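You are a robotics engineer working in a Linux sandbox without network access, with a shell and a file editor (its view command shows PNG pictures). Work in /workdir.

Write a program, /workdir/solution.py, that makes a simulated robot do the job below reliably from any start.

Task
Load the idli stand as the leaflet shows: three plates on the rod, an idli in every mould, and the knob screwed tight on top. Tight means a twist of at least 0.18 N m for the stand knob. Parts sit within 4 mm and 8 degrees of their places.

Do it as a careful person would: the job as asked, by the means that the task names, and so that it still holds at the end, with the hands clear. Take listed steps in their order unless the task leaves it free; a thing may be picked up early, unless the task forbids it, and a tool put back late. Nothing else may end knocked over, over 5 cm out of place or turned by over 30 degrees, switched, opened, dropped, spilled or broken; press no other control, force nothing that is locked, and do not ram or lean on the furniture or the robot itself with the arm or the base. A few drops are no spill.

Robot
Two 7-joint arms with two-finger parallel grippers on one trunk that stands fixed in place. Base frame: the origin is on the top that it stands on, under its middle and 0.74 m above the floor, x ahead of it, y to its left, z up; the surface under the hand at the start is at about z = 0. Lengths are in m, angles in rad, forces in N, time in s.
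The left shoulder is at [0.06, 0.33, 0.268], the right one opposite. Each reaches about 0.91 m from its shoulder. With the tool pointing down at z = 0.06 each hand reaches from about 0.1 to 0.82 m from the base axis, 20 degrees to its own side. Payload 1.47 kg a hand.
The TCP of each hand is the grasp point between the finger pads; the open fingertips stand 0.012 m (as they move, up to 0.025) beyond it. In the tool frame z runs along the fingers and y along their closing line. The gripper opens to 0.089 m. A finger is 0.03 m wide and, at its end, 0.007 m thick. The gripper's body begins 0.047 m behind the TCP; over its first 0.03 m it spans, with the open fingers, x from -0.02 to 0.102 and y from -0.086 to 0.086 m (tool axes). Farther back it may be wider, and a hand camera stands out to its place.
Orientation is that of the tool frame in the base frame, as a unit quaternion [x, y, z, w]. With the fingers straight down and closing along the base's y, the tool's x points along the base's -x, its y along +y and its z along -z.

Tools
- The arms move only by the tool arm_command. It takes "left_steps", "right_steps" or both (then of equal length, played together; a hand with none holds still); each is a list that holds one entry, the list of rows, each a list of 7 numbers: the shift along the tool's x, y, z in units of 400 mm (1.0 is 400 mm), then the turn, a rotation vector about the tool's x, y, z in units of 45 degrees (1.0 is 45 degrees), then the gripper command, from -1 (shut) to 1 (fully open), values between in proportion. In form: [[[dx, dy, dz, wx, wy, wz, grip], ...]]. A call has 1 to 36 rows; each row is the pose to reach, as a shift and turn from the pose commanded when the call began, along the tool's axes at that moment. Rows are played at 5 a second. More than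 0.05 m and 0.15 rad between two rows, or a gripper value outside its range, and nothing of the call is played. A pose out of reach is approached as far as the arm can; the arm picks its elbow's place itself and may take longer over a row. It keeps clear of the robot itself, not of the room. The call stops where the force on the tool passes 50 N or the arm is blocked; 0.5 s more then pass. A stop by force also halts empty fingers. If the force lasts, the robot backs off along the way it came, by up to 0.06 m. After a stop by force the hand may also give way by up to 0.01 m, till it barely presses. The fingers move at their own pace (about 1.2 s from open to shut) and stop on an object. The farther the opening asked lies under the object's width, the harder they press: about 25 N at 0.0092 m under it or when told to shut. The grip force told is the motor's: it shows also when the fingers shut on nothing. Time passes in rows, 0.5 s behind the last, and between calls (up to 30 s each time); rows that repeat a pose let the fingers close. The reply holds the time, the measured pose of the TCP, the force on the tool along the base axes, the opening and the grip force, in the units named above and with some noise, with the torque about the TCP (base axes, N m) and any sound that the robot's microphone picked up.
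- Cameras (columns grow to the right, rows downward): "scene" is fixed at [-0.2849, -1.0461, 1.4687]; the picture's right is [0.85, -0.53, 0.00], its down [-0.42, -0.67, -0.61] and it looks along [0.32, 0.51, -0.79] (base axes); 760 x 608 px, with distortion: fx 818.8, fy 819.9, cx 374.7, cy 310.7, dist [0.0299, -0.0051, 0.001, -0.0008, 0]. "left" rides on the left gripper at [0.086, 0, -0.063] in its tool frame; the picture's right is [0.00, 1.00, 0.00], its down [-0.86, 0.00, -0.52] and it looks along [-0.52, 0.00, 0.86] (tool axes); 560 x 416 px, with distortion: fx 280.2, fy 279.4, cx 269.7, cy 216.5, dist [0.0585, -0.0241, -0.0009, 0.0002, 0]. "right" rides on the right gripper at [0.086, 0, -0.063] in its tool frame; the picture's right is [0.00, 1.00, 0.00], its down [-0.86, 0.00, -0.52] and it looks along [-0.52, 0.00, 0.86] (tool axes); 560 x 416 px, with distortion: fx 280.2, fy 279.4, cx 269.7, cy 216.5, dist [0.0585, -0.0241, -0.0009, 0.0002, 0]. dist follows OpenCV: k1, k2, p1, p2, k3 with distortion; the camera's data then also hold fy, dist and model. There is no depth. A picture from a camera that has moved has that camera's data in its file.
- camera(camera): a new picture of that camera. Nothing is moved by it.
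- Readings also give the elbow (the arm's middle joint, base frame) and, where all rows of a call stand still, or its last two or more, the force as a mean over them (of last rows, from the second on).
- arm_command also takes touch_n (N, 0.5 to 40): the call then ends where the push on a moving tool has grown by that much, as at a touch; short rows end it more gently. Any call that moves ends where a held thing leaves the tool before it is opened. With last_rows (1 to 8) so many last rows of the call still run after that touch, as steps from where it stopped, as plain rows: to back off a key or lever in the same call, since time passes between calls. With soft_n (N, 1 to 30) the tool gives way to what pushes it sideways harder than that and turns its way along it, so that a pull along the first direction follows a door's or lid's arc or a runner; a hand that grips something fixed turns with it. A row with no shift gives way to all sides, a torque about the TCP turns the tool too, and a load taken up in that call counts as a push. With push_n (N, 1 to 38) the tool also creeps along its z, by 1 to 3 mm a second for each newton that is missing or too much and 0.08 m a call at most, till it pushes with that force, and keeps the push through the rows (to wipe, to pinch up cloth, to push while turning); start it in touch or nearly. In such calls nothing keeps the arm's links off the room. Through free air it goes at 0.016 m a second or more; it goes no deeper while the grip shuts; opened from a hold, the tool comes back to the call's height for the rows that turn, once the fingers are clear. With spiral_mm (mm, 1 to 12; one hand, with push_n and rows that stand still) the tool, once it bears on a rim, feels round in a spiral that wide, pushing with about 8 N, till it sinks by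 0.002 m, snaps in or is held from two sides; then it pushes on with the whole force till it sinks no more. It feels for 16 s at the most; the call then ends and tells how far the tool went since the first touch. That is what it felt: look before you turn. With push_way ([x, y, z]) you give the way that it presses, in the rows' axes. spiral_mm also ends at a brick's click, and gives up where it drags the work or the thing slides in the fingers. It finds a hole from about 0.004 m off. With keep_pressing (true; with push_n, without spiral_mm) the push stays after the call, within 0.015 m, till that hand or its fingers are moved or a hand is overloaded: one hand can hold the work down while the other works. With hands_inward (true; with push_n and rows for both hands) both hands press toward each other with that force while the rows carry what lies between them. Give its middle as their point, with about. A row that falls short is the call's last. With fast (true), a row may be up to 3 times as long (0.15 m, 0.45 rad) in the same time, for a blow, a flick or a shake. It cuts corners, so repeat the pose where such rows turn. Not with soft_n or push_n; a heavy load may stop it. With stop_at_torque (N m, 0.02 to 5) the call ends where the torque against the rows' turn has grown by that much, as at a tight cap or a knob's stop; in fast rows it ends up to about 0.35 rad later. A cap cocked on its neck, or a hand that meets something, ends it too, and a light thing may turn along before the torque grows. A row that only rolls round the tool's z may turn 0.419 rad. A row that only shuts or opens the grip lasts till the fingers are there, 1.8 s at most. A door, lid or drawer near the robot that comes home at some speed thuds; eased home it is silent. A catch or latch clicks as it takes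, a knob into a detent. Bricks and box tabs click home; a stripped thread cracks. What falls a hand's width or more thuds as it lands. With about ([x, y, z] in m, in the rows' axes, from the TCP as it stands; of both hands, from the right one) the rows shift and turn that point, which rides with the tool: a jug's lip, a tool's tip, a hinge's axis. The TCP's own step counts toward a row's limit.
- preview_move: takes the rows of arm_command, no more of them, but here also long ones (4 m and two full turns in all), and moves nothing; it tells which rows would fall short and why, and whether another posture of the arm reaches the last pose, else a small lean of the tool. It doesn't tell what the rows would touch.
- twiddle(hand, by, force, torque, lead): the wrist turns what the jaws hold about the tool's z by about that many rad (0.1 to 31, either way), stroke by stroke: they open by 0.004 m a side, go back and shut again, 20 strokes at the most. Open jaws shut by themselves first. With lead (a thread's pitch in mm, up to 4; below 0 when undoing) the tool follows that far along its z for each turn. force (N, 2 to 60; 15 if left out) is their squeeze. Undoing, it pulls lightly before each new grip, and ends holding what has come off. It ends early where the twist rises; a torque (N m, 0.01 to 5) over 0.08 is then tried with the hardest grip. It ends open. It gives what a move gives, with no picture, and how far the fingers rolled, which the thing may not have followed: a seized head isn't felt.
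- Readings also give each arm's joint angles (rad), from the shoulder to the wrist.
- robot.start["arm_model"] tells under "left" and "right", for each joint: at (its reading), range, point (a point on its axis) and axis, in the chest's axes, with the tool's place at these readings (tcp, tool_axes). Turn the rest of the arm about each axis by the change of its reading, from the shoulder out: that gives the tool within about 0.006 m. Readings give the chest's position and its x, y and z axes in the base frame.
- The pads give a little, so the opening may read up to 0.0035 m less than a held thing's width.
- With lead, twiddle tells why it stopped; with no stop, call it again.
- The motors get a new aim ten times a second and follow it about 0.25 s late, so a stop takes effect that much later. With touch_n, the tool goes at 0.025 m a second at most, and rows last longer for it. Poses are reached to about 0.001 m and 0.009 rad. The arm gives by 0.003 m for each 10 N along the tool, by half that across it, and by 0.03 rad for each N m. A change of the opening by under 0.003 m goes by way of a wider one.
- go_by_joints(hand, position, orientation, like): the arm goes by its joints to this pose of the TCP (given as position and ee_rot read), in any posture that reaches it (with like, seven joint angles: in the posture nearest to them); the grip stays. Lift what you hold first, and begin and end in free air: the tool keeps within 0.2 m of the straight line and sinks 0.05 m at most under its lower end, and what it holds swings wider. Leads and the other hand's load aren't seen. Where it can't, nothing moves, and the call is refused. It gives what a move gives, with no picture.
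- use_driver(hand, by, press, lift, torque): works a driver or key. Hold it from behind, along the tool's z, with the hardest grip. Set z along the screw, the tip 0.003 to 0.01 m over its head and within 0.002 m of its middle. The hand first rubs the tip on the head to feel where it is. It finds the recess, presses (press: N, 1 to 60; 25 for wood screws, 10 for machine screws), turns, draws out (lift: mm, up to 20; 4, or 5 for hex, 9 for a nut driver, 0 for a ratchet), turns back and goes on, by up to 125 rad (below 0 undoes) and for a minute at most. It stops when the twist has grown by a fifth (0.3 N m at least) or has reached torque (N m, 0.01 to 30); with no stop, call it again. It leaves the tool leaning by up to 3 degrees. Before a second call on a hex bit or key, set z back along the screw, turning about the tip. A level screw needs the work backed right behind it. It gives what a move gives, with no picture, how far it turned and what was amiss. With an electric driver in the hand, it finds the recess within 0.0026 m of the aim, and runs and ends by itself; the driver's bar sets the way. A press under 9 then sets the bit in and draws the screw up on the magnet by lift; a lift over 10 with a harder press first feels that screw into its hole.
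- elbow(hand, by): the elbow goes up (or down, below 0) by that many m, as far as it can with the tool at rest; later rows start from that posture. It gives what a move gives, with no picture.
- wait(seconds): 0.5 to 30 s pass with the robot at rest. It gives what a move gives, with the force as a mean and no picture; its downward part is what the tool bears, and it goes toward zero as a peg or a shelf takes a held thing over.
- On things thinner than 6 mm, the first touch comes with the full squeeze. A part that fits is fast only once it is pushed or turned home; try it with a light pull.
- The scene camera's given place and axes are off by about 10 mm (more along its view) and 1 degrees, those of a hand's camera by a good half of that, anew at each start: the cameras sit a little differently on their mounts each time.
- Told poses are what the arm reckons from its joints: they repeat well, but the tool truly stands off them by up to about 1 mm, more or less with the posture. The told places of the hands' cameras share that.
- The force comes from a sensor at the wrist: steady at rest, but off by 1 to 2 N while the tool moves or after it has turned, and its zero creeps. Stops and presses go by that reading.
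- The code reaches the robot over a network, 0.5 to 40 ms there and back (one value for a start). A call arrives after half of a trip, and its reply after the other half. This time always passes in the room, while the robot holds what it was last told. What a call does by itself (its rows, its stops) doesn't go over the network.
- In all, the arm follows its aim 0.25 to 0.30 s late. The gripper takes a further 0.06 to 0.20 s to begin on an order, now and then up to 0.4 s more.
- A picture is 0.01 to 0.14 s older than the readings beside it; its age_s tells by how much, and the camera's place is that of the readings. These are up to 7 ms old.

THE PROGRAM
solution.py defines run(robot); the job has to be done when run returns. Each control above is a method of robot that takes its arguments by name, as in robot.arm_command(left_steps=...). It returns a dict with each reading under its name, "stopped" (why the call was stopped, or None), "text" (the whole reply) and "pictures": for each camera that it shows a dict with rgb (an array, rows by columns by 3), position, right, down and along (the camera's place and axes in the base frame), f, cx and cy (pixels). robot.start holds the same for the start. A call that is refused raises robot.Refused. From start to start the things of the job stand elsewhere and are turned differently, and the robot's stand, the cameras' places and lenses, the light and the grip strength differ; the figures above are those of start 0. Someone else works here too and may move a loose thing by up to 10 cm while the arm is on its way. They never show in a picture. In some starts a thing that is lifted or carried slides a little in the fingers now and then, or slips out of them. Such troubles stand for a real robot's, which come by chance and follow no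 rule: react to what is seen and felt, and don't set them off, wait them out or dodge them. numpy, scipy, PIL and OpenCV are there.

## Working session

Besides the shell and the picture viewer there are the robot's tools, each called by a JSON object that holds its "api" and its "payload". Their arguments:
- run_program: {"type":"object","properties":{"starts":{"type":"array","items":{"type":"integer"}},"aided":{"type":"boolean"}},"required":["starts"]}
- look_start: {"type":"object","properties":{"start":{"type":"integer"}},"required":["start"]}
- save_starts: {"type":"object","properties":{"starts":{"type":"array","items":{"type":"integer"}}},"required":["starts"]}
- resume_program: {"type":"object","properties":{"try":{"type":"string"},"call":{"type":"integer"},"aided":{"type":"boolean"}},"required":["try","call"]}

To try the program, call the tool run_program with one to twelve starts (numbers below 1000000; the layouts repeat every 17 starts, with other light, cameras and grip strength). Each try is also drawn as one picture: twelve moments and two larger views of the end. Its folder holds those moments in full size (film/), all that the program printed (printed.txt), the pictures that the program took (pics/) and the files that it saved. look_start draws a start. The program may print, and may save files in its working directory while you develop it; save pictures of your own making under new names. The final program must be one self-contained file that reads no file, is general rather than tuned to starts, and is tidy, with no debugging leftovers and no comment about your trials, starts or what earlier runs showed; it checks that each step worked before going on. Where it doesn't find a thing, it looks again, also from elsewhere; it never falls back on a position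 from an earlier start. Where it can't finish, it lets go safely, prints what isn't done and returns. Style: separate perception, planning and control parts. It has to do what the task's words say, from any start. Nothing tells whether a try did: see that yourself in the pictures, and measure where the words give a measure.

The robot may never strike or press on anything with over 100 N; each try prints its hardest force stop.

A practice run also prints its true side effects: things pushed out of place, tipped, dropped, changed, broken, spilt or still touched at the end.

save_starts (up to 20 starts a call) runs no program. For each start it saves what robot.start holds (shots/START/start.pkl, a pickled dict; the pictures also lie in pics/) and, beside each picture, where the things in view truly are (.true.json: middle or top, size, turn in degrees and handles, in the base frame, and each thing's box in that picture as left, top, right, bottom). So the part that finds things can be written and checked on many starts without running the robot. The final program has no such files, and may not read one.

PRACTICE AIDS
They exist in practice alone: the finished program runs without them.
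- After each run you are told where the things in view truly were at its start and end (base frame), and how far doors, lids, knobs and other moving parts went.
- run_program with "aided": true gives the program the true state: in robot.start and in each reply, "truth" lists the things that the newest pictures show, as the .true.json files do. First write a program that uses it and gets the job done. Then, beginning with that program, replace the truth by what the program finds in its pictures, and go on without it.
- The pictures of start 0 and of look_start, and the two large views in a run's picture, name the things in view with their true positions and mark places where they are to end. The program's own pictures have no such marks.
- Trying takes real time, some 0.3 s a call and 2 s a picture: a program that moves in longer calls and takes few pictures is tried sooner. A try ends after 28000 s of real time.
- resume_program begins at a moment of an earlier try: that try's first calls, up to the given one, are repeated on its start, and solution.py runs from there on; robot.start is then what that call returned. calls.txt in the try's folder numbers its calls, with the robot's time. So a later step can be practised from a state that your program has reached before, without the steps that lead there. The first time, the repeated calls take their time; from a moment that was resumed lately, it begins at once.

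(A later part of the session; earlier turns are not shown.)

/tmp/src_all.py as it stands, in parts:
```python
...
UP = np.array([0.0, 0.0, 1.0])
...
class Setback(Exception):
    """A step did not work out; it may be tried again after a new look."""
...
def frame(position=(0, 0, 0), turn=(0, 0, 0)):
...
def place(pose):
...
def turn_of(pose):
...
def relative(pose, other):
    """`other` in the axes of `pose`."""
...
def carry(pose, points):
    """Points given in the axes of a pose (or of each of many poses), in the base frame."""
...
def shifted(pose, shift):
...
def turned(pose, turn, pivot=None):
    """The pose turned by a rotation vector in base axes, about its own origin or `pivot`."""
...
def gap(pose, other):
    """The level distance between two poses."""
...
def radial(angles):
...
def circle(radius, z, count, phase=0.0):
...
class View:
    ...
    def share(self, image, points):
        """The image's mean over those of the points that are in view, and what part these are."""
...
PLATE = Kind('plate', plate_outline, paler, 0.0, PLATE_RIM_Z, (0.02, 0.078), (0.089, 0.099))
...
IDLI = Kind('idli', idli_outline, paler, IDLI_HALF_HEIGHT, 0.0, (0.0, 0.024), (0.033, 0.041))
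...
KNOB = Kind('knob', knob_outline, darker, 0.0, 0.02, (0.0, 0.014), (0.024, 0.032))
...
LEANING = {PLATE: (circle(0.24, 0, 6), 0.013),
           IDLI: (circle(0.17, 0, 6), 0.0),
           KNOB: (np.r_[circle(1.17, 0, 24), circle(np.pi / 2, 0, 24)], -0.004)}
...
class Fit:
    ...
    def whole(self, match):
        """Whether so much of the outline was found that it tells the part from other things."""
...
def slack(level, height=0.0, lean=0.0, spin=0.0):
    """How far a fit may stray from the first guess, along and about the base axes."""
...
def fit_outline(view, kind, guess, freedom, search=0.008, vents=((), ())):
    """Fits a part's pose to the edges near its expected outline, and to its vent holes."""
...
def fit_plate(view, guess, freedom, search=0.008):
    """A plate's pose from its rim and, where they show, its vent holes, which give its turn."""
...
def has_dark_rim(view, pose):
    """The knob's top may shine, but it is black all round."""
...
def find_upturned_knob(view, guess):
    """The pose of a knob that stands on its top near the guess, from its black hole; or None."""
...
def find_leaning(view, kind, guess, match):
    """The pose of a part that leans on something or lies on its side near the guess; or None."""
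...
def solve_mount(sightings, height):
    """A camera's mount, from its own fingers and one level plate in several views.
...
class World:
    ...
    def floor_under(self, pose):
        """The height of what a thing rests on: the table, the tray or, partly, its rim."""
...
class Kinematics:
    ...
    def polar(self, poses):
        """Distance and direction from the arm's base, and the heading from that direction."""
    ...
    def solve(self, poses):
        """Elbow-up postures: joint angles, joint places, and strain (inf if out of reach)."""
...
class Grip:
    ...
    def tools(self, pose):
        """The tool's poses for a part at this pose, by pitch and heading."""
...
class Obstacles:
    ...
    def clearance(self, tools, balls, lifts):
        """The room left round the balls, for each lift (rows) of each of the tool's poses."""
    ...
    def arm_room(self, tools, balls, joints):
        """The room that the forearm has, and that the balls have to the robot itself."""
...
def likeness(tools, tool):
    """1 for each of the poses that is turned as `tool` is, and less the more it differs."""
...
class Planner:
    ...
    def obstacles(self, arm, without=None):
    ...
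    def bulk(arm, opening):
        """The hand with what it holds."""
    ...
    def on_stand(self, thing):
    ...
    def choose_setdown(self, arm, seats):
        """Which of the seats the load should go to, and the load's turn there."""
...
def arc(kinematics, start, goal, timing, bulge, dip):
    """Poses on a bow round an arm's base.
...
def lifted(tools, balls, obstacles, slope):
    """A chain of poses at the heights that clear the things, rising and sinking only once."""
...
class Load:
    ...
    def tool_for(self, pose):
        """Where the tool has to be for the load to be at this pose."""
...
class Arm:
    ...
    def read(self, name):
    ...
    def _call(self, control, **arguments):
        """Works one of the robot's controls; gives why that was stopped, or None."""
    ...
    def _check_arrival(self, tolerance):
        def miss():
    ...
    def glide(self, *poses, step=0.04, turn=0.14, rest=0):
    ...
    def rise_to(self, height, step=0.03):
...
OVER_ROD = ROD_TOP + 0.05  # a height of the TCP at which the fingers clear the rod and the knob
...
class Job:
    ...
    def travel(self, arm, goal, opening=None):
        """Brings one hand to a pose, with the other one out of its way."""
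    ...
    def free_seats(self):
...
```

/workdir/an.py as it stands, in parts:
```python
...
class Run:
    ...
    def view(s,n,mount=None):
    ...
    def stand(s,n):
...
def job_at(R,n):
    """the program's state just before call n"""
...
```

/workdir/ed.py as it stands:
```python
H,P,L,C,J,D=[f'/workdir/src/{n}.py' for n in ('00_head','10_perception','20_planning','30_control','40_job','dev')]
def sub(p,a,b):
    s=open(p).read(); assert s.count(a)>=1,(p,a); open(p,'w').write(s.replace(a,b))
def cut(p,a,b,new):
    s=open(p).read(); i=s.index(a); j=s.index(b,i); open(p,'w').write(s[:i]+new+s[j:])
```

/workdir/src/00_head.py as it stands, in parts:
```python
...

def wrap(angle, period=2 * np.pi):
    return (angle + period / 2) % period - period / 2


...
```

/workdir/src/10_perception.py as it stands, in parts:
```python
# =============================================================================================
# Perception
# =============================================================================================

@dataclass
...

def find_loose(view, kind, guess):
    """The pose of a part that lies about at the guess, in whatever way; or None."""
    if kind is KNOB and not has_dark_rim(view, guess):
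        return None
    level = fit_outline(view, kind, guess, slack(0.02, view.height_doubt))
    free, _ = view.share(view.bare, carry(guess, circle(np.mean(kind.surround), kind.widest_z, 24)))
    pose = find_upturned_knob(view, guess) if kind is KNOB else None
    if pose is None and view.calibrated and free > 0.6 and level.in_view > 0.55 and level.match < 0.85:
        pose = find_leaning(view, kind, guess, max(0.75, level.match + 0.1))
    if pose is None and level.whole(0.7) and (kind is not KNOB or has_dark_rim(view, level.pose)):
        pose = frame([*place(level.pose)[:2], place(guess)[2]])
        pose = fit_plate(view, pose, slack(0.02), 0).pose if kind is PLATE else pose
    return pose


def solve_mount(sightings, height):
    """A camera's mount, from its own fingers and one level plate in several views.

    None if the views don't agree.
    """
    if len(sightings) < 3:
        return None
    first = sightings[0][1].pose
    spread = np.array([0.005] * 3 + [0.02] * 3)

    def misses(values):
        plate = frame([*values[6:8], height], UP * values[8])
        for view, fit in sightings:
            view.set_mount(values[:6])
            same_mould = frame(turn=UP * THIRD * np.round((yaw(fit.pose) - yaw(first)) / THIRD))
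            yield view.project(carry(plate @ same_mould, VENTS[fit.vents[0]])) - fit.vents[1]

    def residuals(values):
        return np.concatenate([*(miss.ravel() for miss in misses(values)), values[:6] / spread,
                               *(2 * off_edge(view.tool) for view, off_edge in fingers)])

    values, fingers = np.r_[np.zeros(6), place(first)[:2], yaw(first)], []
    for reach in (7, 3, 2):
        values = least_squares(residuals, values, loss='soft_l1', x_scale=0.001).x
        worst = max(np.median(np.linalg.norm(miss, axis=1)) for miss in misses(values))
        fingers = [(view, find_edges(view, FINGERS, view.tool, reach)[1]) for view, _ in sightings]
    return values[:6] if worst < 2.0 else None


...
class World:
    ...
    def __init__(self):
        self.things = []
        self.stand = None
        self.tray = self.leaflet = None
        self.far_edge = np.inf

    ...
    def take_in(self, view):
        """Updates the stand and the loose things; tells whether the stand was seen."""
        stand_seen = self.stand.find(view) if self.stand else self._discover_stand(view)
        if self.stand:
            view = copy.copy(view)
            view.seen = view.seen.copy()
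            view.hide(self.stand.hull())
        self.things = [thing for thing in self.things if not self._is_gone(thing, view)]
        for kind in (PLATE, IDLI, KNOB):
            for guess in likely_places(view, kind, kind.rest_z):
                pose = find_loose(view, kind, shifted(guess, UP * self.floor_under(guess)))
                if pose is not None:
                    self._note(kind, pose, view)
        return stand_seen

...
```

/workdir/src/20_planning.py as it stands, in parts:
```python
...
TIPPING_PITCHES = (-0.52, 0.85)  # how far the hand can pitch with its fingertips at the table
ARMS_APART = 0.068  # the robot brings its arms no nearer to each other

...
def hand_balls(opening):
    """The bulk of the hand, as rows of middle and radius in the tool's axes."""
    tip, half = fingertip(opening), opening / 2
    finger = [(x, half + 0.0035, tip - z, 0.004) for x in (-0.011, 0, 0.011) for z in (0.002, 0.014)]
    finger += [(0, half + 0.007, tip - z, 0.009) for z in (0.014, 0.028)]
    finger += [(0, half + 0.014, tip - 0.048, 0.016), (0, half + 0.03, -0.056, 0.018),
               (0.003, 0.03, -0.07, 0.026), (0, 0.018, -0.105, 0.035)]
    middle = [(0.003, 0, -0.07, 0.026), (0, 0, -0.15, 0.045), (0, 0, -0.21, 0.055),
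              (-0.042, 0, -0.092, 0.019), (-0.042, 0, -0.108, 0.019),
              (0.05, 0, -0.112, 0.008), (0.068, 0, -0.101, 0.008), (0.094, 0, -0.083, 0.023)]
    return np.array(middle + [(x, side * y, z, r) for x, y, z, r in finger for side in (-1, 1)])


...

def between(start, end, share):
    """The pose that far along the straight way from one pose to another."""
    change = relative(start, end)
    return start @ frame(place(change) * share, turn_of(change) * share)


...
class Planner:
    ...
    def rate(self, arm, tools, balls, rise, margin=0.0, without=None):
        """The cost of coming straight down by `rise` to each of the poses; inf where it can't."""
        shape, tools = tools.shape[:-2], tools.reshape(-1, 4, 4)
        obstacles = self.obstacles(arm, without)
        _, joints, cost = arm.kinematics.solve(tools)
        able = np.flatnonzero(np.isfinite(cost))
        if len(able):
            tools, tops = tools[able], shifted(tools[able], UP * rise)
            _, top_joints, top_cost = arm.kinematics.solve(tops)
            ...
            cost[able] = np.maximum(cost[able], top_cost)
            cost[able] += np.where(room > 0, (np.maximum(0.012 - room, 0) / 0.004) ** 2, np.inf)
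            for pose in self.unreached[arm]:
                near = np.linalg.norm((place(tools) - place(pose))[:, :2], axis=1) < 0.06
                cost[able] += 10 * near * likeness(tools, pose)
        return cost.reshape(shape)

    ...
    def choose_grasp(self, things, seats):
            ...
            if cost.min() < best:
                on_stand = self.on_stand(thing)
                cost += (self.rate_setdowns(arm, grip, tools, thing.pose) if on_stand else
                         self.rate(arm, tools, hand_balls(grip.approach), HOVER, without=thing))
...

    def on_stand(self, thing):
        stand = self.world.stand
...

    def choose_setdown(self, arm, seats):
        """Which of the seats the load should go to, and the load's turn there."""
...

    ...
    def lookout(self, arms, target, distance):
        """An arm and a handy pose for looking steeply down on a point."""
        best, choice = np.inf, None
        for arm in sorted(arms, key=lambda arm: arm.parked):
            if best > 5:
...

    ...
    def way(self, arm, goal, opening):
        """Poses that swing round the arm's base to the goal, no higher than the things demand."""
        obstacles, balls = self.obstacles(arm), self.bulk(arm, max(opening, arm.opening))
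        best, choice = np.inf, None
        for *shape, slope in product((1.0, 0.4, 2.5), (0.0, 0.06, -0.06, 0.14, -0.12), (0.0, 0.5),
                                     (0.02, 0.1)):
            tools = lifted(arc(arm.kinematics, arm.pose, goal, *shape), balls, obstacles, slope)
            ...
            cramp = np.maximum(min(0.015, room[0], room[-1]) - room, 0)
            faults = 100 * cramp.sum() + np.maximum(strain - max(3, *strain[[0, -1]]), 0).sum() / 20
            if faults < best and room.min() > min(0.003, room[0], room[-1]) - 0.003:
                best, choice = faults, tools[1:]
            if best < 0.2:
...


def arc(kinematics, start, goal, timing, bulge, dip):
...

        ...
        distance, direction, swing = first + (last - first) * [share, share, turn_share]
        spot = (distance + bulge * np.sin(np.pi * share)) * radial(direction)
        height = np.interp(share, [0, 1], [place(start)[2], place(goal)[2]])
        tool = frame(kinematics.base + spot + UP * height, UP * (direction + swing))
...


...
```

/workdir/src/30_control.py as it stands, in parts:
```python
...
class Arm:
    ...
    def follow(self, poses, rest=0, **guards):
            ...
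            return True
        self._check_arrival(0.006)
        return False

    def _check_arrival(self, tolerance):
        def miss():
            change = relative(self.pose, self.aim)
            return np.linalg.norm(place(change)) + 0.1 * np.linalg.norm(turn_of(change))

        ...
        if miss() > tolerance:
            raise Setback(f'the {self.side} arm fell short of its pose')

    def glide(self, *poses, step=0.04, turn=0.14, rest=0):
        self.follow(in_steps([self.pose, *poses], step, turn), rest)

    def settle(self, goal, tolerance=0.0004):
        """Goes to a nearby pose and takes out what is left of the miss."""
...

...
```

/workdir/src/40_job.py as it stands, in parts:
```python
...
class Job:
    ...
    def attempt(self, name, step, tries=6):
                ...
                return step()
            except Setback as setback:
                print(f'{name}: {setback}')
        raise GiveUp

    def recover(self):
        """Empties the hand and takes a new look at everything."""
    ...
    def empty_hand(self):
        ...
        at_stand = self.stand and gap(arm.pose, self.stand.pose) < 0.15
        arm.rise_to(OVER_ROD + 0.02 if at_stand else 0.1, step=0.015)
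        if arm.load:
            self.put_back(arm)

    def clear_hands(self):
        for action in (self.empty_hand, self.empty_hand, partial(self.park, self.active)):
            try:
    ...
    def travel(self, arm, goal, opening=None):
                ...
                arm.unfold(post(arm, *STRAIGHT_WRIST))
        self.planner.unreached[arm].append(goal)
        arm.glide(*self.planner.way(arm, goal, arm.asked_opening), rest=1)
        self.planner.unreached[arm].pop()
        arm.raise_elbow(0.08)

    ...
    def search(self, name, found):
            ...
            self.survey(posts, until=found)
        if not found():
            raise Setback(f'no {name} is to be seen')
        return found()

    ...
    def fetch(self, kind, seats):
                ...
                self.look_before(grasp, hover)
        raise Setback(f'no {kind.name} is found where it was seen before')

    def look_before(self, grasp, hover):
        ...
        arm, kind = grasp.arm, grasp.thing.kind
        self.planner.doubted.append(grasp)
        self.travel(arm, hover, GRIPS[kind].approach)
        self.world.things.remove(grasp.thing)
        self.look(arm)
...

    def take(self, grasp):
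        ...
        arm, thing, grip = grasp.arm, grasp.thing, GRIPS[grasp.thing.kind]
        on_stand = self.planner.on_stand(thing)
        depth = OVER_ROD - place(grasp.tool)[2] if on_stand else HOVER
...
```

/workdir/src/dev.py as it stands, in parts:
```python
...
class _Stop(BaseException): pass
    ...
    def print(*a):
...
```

View /workdir/v/a.png

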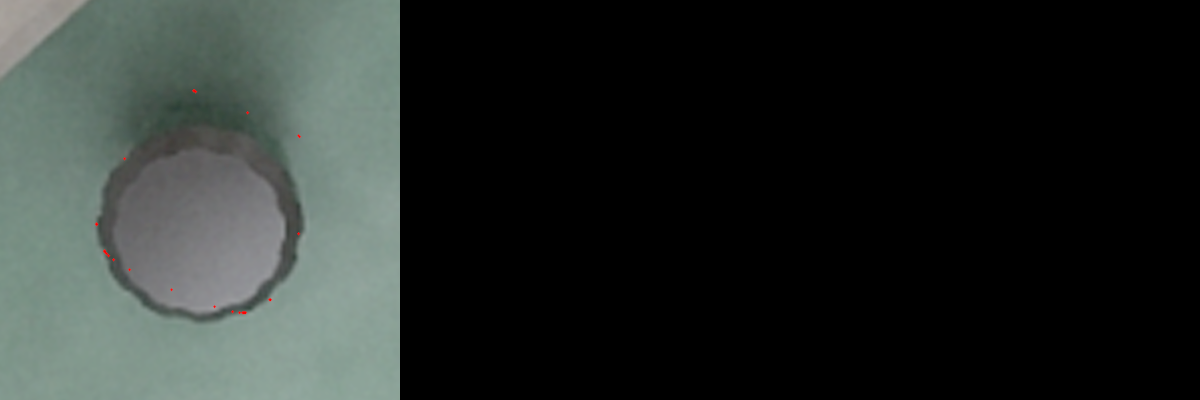

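```bash
cd /workdir && cat > /tmp/e.py <<'E'
from ed import *
cut(P,'def find_loose(','def solve_mount(','''def find_upset(view, kind, guess, level):
    """The pose of a part near the guess if it doesn't stand as `level` has it; else None."""
    pose = find_upturned_knob(view, guess) if kind is KNOB else None
    free, _ = view.share(view.bare, carry(guess, circle(np.mean(kind.surround), kind.widest_z, 24)))
    if pose is None and view.calibrated and free > 0.6 and level.in_view > 0.55 and level.match < 0.85:
        return find_leaning(view, kind, guess, max(0.75, level.match + 0.1))
    return pose


def find_loose(view, kind, guess, may_be_upset):
    """The pose of a part that lies about at the guess; None if there is none."""
    if kind is KNOB and not has_dark_rim(view, guess):
        return None
    level = fit_outline(view, kind, guess, slack(0.02, view.height_doubt))
    pose = find_upset(view, kind, guess, level) if may_be_upset else None
    if pose is None and level.whole(0.7) and (kind is not KNOB or has_dark_rim(view, level.pose)):
        pose = frame([*place(level.pose)[:2], place(guess)[2]])
        return fit_plate(view, pose, slack(0.02), 0).pose if kind is PLATE else pose
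    return pose


''')
sub(P,'''                pose = find_loose(view, kind, shifted(guess, UP * self.floor_under(guess)))
''','''                guess = shifted(guess, UP * self.floor_under(guess))
                pose = find_loose(view, kind, guess, kind in self.upset)
''')
sub(P,'''        self.things = []
        self.stand = None
''','''        self.things = []
        self.upset = {IDLI}  # the kinds that may be found leaning or fallen over
        self.stand = None
''')
sub(J,'''        if not found():
            raise Setback(f'no {name} is to be seen')''','''        if not found():
            self.world.upset.update(LEANING)
            raise Setback(f'no {name} is to be seen')''')
sub(J,'''        raise Setback(f'no {kind.name} is found where it was seen before')''','''        self.world.upset.add(kind)
        raise Setback(f'no {kind.name} is found where it was seen before')''')
sub(J,'''        self.planner.doubted.append(grasp)
        self.travel(arm, shifted(grasp.tool, UP * depth), grip.approach)''','''        self.planner.doubted.append(grasp)
        self.world.upset.add(thing.kind)
        self.travel(arm, shifted(grasp.tool, UP * depth), grip.approach)''')
cut(L,'    def on_stand(self','    def choose_setdown','')
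sub(L,'''                on_stand = self.on_stand(thing)
''','''                on_stand = thing not in self.world.things
''')
sub(J,'on_stand = self.planner.on_stand(thing)','on_stand = thing not in self.world.things')
sub(L,'''(0, 0, -0.15, 0.045), (0, 0, -0.21, 0.055),
              (-0.042''','''(0, 0, -0.15, 0.045), (0, 0, -0.21, 0.055),
              (0, 0, -0.24, 0.055), (-0.042''')
# retrace
sub(H,'''

# =============================================================================================
# Geometry''','''

class FellShort(Setback):
    """An arm did not get to the pose that it was sent to."""


# =============================================================================================
# Geometry''')
sub(C,"raise Setback(f'the {self.side} arm fell short","raise FellShort(f'the {self.side} arm fell short")
sub(C,"self._check_arrival(0.006)","self._check_arrival(0.006 + 0.01 * np.linalg.norm(moves[-1][:3]))")
cut(C,'''        def miss():
''','''    def glide(''','''        if mismatch(self.pose, self.aim) > tolerance / 2:
            self._call(self.robot.wait, seconds=0.5)
        if mismatch(self.pose, self.aim) > tolerance:
            raise FellShort(f'the {self.side} arm fell short of its pose')

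''')
sub(H,'''def wrap(angle''','''def mismatch(pose, other):
    """How far two poses differ, with a turn counted at a hand's length."""
    change = relative(pose, other)
    return np.linalg.norm(place(change)) + 0.1 * np.linalg.norm(turn_of(change))


def wrap(angle''')
sub(C,'''    def settle(self''','''    def retrace(self, way):
        """Goes back to the beginning of a way on which the arm has been held up."""
        reached = np.argmin([mismatch(self.pose, pose) for pose in way])
        self.glide(*way[max(reached - 1, 0)::-1], step=0.02)

    def settle(self''')
sub(J,'''        self.planner.unreached[arm].append(goal)
        arm.glide(*self.planner.way(arm, goal, arm.asked_opening), rest=1)
        self.planner.unreached[arm].pop()
''','''        unreached = self.planner.unreached[arm]
        unreached.append(goal)
        way = self.planner.way(arm, goal, arm.asked_opening)
        try:
            arm.glide(*way[1:], rest=1)
        except FellShort:
            unreached.append(arm.pose)
            arm.retrace(way)
            raise
        unreached.pop()
''')
sub(L,'best, choice = faults, tools[1:]','best, choice = faults, tools')
sub(L,'''        """Poses that swing round the arm's base to the goal, no higher than the things demand."""''','''        """Poses from the arm's own round its base to the goal, no higher than the things demand."""''')
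sub(L,'''            for pose in self.unreached[arm]:
                near = np.linalg.norm((place(tools) - place(pose))[:, :2], axis=1) < 0.06
                cost[able] += 10 * near * likeness(tools, pose)
''','''            cost[able] += 10 * resemblance(tools, self.unreached[arm])
''')
sub(L,'''def between(start''','''def resemblance(tools, others):
    """The same, summed over those of the other poses that are at about the same place."""
    return sum((np.linalg.norm((place(tools) - place(other))[..., :2], axis=-1) < 0.06)
               * likeness(tools, other) for other in others)


def between(start''')
sub(L,'''            faults = 100 * cramp.sum() + np.maximum(strain - max(3, *strain[[0, -1]]), 0).sum() / 20
''','''            faults = 100 * cramp.sum() + np.maximum(strain - max(3, *strain[[0, -1]]), 0).sum() / 20
            faults += np.sum(resemblance(tools, hindrances))
''')
sub(L,'''        best, choice = np.inf, None
        for *shape''','''        hindrances = [pose for pose in self.unreached[arm] if mismatch(pose, goal) > 0.02]
        best, choice = np.inf, None
        for *shape''')
sub(J,'''        arm.rise_to(OVER_ROD + 0.02 if at_stand else 0.1, step=0.015)
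        if arm.load:''','''        try:
            arm.rise_to(OVER_ROD + 0.02 if at_stand else 0.1, step=0.015)
        except FellShort:
            if at_stand and gap(arm.pose, self.stand.pose) < 0.03:  # still round the rod
                raise
        if arm.load:''')
E
PYTHONPATH=. python3 /tmp/e.py; cat > /tmp/a.py <<'E'
from an import *
R=Run('025_start140'); j=job_at(R,112); a=j.arms[1]; P=j.planner
i,turn=P.choose_setdown(a,j.free_seats()); goal=a.load.tool_for(turned(j.free_seats()[i],UP*turn)); goal[2,3]=OVER_ROD
o,b=P.obstacles(a),P.bulk(a,a.opening)
print(place(goal),a.kinematics.polar(goal),a.kinematics.polar(a.pose))
for sh in ((1,0,0),(.4,0,0),(2.5,0,0),(1,-.06,0)):
  t=lifted(arc(a.kinematics,a.pose,goal,*sh),b,o,.1); _,jo,s=a.kinematics.solve(t); print((o.arm_room(t,b,jo)*1e3).round(),(o.clearance(t,b,[0.])[0]*1e3).round(),(place(t)[:,2]*1e3).round())
E
python3 -c "import sys; sys.path.insert(0,'.'); exec(open('/tmp/a.py').read())"
```

```text
[0.26 0.25 0.2 ] (np.float64(0.61406202034659), np.float64(1.233137011097077), np.float64(-0.7151849213403061)) (np.float64(0.4174807899772156), np.float64(1.502236482919695), np.float64(-0.460685617564625))
[ 12.   5.  -3.  -8. -21. -32. -40. -44. -43. -36. -26. -12.   4.  23.] [22. 40. 46. 33. 22. 16. 17. 34. 33. 27. 18. 18. 25. 32.] [ 68.  68.  68.  68.  83.  83.  83. 113. 143. 188. 188. 188. 195. 195.]
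[ 12.  13.  14.  14.  14.  14.  13.  12.  10.   9.   7.   5.   3.   0.  -3. -10. -18. -25. -32. -37. -42. -43. -42. -37. -28. -15.   2.  23.] [22. 22. 23. 23. 24. 26. 28. 30. 33. 37. 41. 47. 44. 38. 32. 25. 21. 24. 21. 21. 24. 30. 25. 32. 21. 17. 24. 32.] [ 68.  68.  68.  68.  68.  68.  68.  68.  68.  68.  68.  68.  68.  68.  68.  68.  98. 113. 113. 113. 113. 113. 113. 188. 188. 188. 195. 195.]
[ 12.   9.   4.   0.  -3.  -7. -10. -12. -16. -22. -28. -33. -37. -41. -43. -44. -44. -43. -41. -38. -33. -28. -21. -14.  -6.   3.  13.  23.] [22. 31. 39. 48. 50. 45. 39. 34. 28. 21. 25. 24. 23. 23. 23. 29. 23. 28. 23. 24. 20. 18. 18. 18. 17. 19. 28. 32.] [ 68.  68.  68.  68.  68.  68.  68.  68.  68.  68.  83.  83.  83.  83.  83. 113. 113. 143. 173. 188. 188. 188. 188. 188. 188. 188. 195. 195.]
[ 12.  18.  22.  25.  27.  19.  11.   1.  -8. -15. -16. -11.   2.  23.] [22. 27. 33. 40. 30. 27. 28. 23. 23. 32. 29. 17. 22. 32.] [ 68.  68.  68.  68.  68. 113. 128. 128. 128. 128. 188. 188. 195. 195.]
```

```bash
cd /workdir && cat > /tmp/e.py <<'E'
from ed import *
sub(L,'''        for *shape, slope in product((1.0, 0.4, 2.5), (0.0, 0.06, -0.06, 0.14, -0.12), (0.0, 0.5),
                                     (0.02, 0.1)):''','''        for *shape, slope in product((1.0, 0.4, 2.5), BULGES, (0.0, 0.5), (0.02, 0.1)):''')
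sub(L,'''ARMS_APART = 0.068''','''BULGES = ((0, 0), (0.06, 0), (-0.06, 0), (0, 0.08), (0.14, 0), (-0.12, 0))  # outward and ahead
ARMS_APART = 0.068''')
sub(L,'''        spot = (distance + bulge * np.sin(np.pi * share)) * radial(direction)
''','''        outward, ahead = np.multiply(bulge, np.sin(np.pi * share))
        spot = (distance + outward) * radial(direction) + [ahead, 0, 0]
''')
sub(J,'''            except Setback as setback:
                print(f'{name}: {setback}')
        raise GiveUp''','''            except Setback as setback:
                print(f'{name}: {setback}')
            except (ValueError, IndexError, cv2.error) as error:  # a picture that makes no sense
                print(f'{name}: {error!r}')
        raise GiveUp''')
E
PYTHONPATH=. python3 /tmp/e.py; cat > /tmp/a.py <<'E'
from an import *
R=Run('025_start140'); j=job_at(R,112); a=j.arms[1]; P=j.planner
i,turn=P.choose_setdown(a,j.free_seats()); goal=a.load.tool_for(turned(j.free_seats()[i],UP*turn)); goal[2,3]=OVER_ROD
t0=time.time(); print(place(P.way(a,goal,.048))[::3]*1e3,time.time()-t0)
E
python3 -c "import sys; sys.path.insert(0,'.'); exec(open('/tmp/a.py').read())"; python3 chk.py 025_start{138,139,140,141,142,150}; python3 t17.py 025_start{138,139,140,141,142,150}; cat t_plan.py | head -50
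```

```text
[[ 88.6   86.5   68.3 ]
 [146.31 115.02 128.3 ]
 [219.22 155.81 188.3 ]
 [259.74 193.76 188.3 ]
 [267.62 228.38 188.3 ]
 [263.43 249.39 195.  ]] 1.4753048419952393
025_start138 0.9/1 0.7/1 0.9/2 | 1.1/1 1.4/1 1.2/2 | 1.1/2 1.7/2 1.6/1 feel [3, 1] turns [-0.58  0.24  0.1 ] cpu 93 6.0
025_start139 1.2/2 1.2/2 0.8/1 | 2.4/3 1.1/2 1.6/2 | 2.3/3 1.8/3 1.4/2 feel [4, 1] turns [-0.07  0.11 -0.04] cpu 75 4.7
025_start140 0.8/1 1.5/2 0.1/1 | 0.1/1 0.8/2 0.2/1 | 1.6/2 0.3/1 2.1/3 feel [3, 1] turns [-0.18 -0.01  0.01] cpu 85 3.2
025_start141 1.5/2 0.1/1 0.6/1 | 1.7/2 0.4/1 1.9/3 | 1.5/1 1.1/2 1.2/1 feel [3, 1] turns [ 0.12 -0.32 -0.1 ] cpu 72 5.9
025_start142 1.5/1 0.7/0 0.8/1 | 0.7/1 0.8/2 2.7/3 | 0.5/1 1.6/3 0.3/1 feel [4, 1] turns [-0.26 -0.02  0.06] cpu 82 3.6
025_start150 1.0/2 1.1/1 0.5/1 | 1.0/3 1.3/1 1.1/2 | 0.6/1 2.8/3 1.3/1 feel [4, 1] turns [-0.3  -0.27 -0.15] cpu 69 4.7
025_start138 
025_start139 
025_start140 124-289:knob(0.14,-0.15)e561d4
025_start141 
025_start142 
025_start150 
from t_common import *
class FakeRobot:
    def __init__(s,start): s.start=start
def setpose(arm,T):
    q,_,c=arm.kinematics.solve(T[None]); arm.reply=dict(arm.reply); h=arm.side
    arm.reply[h+'_position']=place(T); arm.reply[h+'_ee_rot']=Rotation.from_matrix(T[:3,:3]).as_quat(); arm.reply[h+'_joint angles']=q[0]; return c[0]
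class FV:
    def doubt(s,p): return 0.001
def layout(L):
    T={}
    for f in [f for n in range(L,57,17) for f in glob.glob(f'shots/{n}/pics/*.true.json')]:
        import json
        for t in json.load(open(f))['things']: T[t['name'],tuple(t['centre'])]=t
    return list(T.values())
def make(L):
    job=Job(FakeRobot(pickle.load(open(f'shots/{L}/start.pkl','rb')))); w=job.world; w.far_edge=.78
    for t in layout(L):
        c=np.array(t['centre']); y=np.radians(t['yaw']); n=t['name']
        if n=='idli plate': w.things.append(Thing(PLATE,frame(c*[1,1,0],UP*(y+np.pi/6)),FV()))
        if n=='frozen idli': w.things.append(Thing(IDLI,frame(c),FV()))
        if n=='stand knob': w.things.append(Thing(KNOB,frame(c*[1,1,0]),FV()))
        if n=='idli stand foot': w.stand=Stand(frame(c*[1,1,0],UP*(y+np.pi/2)),.001)
        if n=='steel tray': w.tray=frame(c*[1,1,0],UP*y)
        if n=='idli stand leaflet': w.leaflet=frame(c*[1,1,0],UP*(y+np.pi/2))@frame([-.0965,0,0])
    for a in job.arms: setpose(a,post(a,*PARKING)); a.parked=True; a.camera.calibrated=True
    return job
def go(job,arm,T,op):
    for a in job.arms:
        if a is not arm: setpose(a,post(a,*PARKING)); a.parked=True
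    arm.parked=False; arm.reply[arm.side+'_opening']=op
    W=np.array(in_steps([arm.pose,*job.planner.way(arm,T,op)],.04)); q,_,c=arm.kinematics.solve(W); setpose(arm,T)
    return ('!%d'%np.isinf(c).sum() if np.isinf(c).any() else '')+('J%.1f'%np.abs(np.diff(q,axis=0)).max() if len(q)>1 and np.abs(np.diff(q,axis=0)).max()>.6 else '')
def desc(arm,T):
    r,a,s=arm.kinematics.polar(T); return f'r{r*100:.0f}s{np.degrees(s):.0f}c{arm.kinematics.solve(T[None])[2][0]:.1f}'
if __name__=='__main__':
  for L in map(int,sys.argv[1:]) if sys.argv[1:] else range(17):
    t0=time.time(); job=make(L); w=job.world; pl=job.planner; st=w.stand; out=[]
    def cycle(kind,seats):
        if not w.loose(kind): out.append('none'); return 0
        g=pl.choose_grasp(w.loose(kind),seats); arm=g.arm; gr=GRIPS[kind]; s=go(job,arm,shifted(g.tool,UP*HOVER),gr.approach)
        room=pl.obstacles(arm,g.thing).clearance(g.tool[None],hand_balls(gr.approach),[0,.01,.03]).min()
        arm.load=Load(kind,relative(g.tool,g.thing.pose),g.thing.pose); w.things.remove(g.thing); setpose(arm,shifted(g.tool,UP*.04))
        k,turn=pl.choose_setdown(arm,seats); T=arm.load.tool_for(turned(seats[k],UP*turn)); hv=T.copy(); hv[2,3]=.21
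        s+=go(job,arm,hv,gr.width); arm.load=None; p=np.arcsin(g.tool[2,0]); c=max(arm.kinematics.solve(np.array([g.tool,T]))[2])
        out.append(kind.name[0]+arm.side[0].upper()+(f'(p{p:.1f} {desc(arm,g.tool)} m{room*1000:.0f}>{desc(arm,T)}{s})' if s or c>1 or room<.005 or (kind is not PLATE and abs(p)>.01) else ''))
        a,T=pl.lookout(job.arms,place(st.top)+UP*.03,.2); out[-1]+=go(job,a,T,.089); return k
    try:
        for lv in range(3):
            cycle(PLATE,[st.shelf(lv,LEAFLET_TURNS[lv])]); st.turns.append(LEAFLET_TURNS[lv]); st.filled=set()
            if lv==0: out.append('cal%s'%[len(pl.calibration_poses(a,place(st.top))) for a in job.arms])
```

```bash
cd /workdir; ls; wc -l src/*.py; python3 build.py dev; (time timeout 560 python3 t_plan.py) 2>&1 | tail -60
```

```text
an.py
build.py
cam0.py
chk.py
ed.py
kin.py
lib0.py
notes.py
pics
plain.py
pv.py
runs
shots
solution.py
src
start0
t1.py
t10.py
t11.py
t12.py
t13.py
t14.py
t15.py
t16.py
t17.py
t18.py
t19.py
t2.py
t20.py
t21.py
t22.py
t23.py
t24.py
t3.py
t4.py
t5.py
t6.py
t7.py
t8.py
t9.py
t_common.py
t_plan.py
v
vu.py
x_drop.py
   169 src/00_head.py
   772 src/10_perception.py
   528 src/20_planning.py
   180 src/30_control.py
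   493 src/40_job.py
    62 src/dev.py
  2204 total
2205 lines
0 8s pL cal[5, 5] iL iR iR pL iL iR iR pR(p0.5 r67s-65c1.6 m70>r38s-128c0.3) iR(p-0.4 r17s5c0.7 m9>r43s3c0.0) iR(p-0.5 r14s2c0.4 m27>r36s-46c0.1) iR(p0.0 r34s-69c0.0 m1>r36s-79c0.0) kR right 4.6
1 10s pL cal[5, 5] iL iR iR(p0.0 r38s39c0.0 m8>r24s46c2.1) pR iR(p0.0 r47s36c0.0 m4>r32s36c0.0) iR iR(p0.0 r29s-34c0.1 m4>r24s-41c1.4) pL(p0.5 r42s-122c0.3 m2>r55s-109c0.4) iR iR(p-0.4 r18s1c0.2 m22>r25s15c0.0) iR(p0.4 r24s115c0.3 m6>r28s107c0.2) kR right 4.6
2 8s pL cal[5, 5] iL iL iR pR iR iR(p0.0 r27s-68c0.5 m5>r40s-65c0.0) iR(p0.4 r18s136c1.3 m51>r34s-45c0.8) pL iR(p-0.5 r15s-3c0.1 m16>r44s5c0.0) iR(p-0.5 r13s13c0.7 m12>r36s23c0.0) iR(p0.2 r35s-52c1.1 m5>r38s-64c0.1) kR right 4.6
3 8s pL cal[5, 5] iR iR iR(p0.0 r48s-93c0.0 m56>r52s-160c1.3) pR(p0.5 r65s65c1.4 m86>r48s133c0.4) iR iL iL pL iR(p-0.2 r22s3c0.6 m39>r52s5c0.0) iR(p0.0 r45s57c0.0 m5>r46s56c0.0) iR(p0.0 r47s166c2.7 m7>r45s121c0.0) kR right 4.6
4 11s pL cal[5, 5] iR iR(p-0.2 r29s32c0.0 m16>r61s-41c0.3) iL(p-0.5 r37s-20c0.0 m20>r20s-73c0.9) pL iL iR(p0.0 r63s44c0.4 m4>r52s19c0.0) iL(p0.2 r48s-50c0.2 m19>r18s151c2.7) pL(p0.5 r46s106c0.5 m2>r22s-86c0.6) iL(p0.0 r45s-84c0.0 m4>r27s-53c0.0) iL(p0.0 r45s-84c0.0 m30>r22s-83c1.5) iL(p-0.4 r60s90c0.5 m31>r20s43c0.1) kL left 4.6
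5 8s pL cal[5, 5] iL iL iR pR iR iR iR pR(p0.5 r69s58c1.9 m33>r41s128c0.3) iL iR(p0.0 r27s40c0.7 m4>r45s39c0.0) iR kL left 4.6
6 7s pL cal[5, 5] iL iL iR pR iR iR iR(p0.2 r33s100c0.2 m6>r40s-127c0.2) pL iR(p-0.4 r16s-3c1.2 m16>r33s16c0.0) iR(p-0.5 r15s-0c0.2 m26>r41s-0c0.0) iR(p0.0 r40s-17c0.0 m1>r36s-71c0.0) kR right 4.6
7 7s pR cal[5, 5] iR(p0.2 r41s-122c0.1 m58>r25s-130c0.3) iR(p0.2 r38s-108c0.2 m17>r21s129c1.8) iR(p-0.5 r26s22c0.0 m29>r17s88c4.1) pR iR(p0.0 r42s113c0.0 m52>r25s121c1.1) iR(p0.2 r55s115c0.1 m88>r22s-138c0.8) iR(p0.2 r46s-127c0.2 m16>r17s-134c3.8) pL iR iR(p-0.2 r21s4c1.1 m91>r21s-51c0.3) iR(p-0.5 r16s-16c0.1 m20>r18s-28c0.0) kR right 4.6
8 7s pL cal[5, 5] iL iL iR pR iR iL iR(p0.0 r25s7c1.7 m23>r44s11c0.0) pR(p0.5 r68s68c1.6 m66>r41s119c0.3) iR(p-0.4 r18s5c0.3 m32>r38s20c0.0) iR(p-0.5 r16s4c0.0 m37>r46s1c0.0) iR(p0.0 r42s73c0.0 m2>r39s68c0.0) kR(p0.3 r36s-108c0.4 m11>r41s-121c0.1) right 4.6
9 8s pL cal[5, 5] iL iR iR pR iR(p-0.2 r22s-0c0.7 m26>r42s8c0.0) iR(p0.0 r46s-22c0.0 m5>r34s-18c0.0) iR(p0.0 r46s163c1.8 m6>r40s110c0.0) pL iR(p-0.4 r17s22c1.1 m29>r36s34c0.1) iR(p-0.5 r13s6c0.7 m32>r44s-1c0.0) iR(p0.0 r41s-16c0.0 m2>r37s-53c0.0) kR right 4.6
10 9s pL cal[5, 5] iL iL iR pL iR iR(p0.2 r33s100c0.2 m6>r35s31c0.1) iR(p0.2 r46s-8c2.0 m7>r42s-83c0.2) pR(p0.5 r55s98c0.5 m2>r41s140c0.5) iR(p0.2 r26s108c0.4 m5>r39s111c0.1) iR(p-0.5 r13s-1c0.8 m37>r46s-3c0.0) iR(p-0.4 r17s9c0.5 m5>r37s-36c0.1) kR right 4.6
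11 8s pL cal[5, 5] iR iR(p0.2 r55s70c0.2 m25>r47s-19c0.4) iR pL iL iR iL(p0.2 r39s-113c0.2 m15>r18s-154c3.0) pL iL iL(p-0.2 r48s112c0.2 m26>r22s50c0.1) iL(p-0.5 r58s107c0.9 m33>r20s-45c0.1) kL left 4.6
12 8s pL cal[5, 5] iR iR iR pR iR iR iR pR(p0.5 r65s-71c1.3 m78>r35s-137c0.4) iR(p-0.4 r16s0c1.2 m57>r31s-2c0.0) iR(p-0.5 r13s-29c1.1 m11>r39s-13c0.0) iR(p0.4 r23s130c0.3 m4>r36s80c0.4) kR right 4.6
13 11s pL cal[5, 5] iL iR iL pL iR iR(p0.0 r31s8c0.0 m4>r41s3c0.0) iR pL(p0.5 r52s112c0.4 m2>r37s130c0.3) iL(p0.0 r49s68c0.0 m4>r36s72c0.0) iL iL(p0.2 r64s-66c0.6 m5>r41s-25c0.0) kL(p0.3 r25s-83c1.3 m8>r36s-11c0.0) left 4.6
14 9s pL cal[5, 5] iL iR iR pR iR iR(p0.0 r27s45c0.4 m4>r37s31c0.0) iR pR iR(p0.0 r38s66c0.0 m3>r36s98c0.0) iR(p0.4 r19s130c1.0 m5>r35s86c0.4) iR(p-0.4 r19s8c0.1 m84>r29s3c0.0) kR right 4.6
15 10s pL cal[5, 5] iL iR iR(p0.2 r46s62c0.3 m11>r46s137c0.3) pL iL iR iR(p0.0 r57s-61c0.0 m4>r37s-31c0.0) pL(p0.5 r48s-129c0.4 m2>r29s-106c0.3) iL iR(p-0.5 r13s-7c0.8 m33>r47s-13c0.0) iR(p-0.2 r21s-2c1.0 m4>r39s35c0.0) kR right 4.6
16 8s pL cal[5, 5] iL iL iR pR(p0.5 r54s105c0.5 m73>r40s73c1.0) iR iR iL pL iR(p-0.4 r16s0c1.4 m21>r45s4c0.0) iR(p0.2 r45s-3c2.2 m7>r38s42c0.1) iR(p-0.5 r13s-1c1.0 m24>r38s-45c0.1) kR(p-0.3 r50s-30c0.0 m27>r41s-25c0.0) right 4.6

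real	2m25.219s
user	2m20.710s
sys	0m4.626s
```

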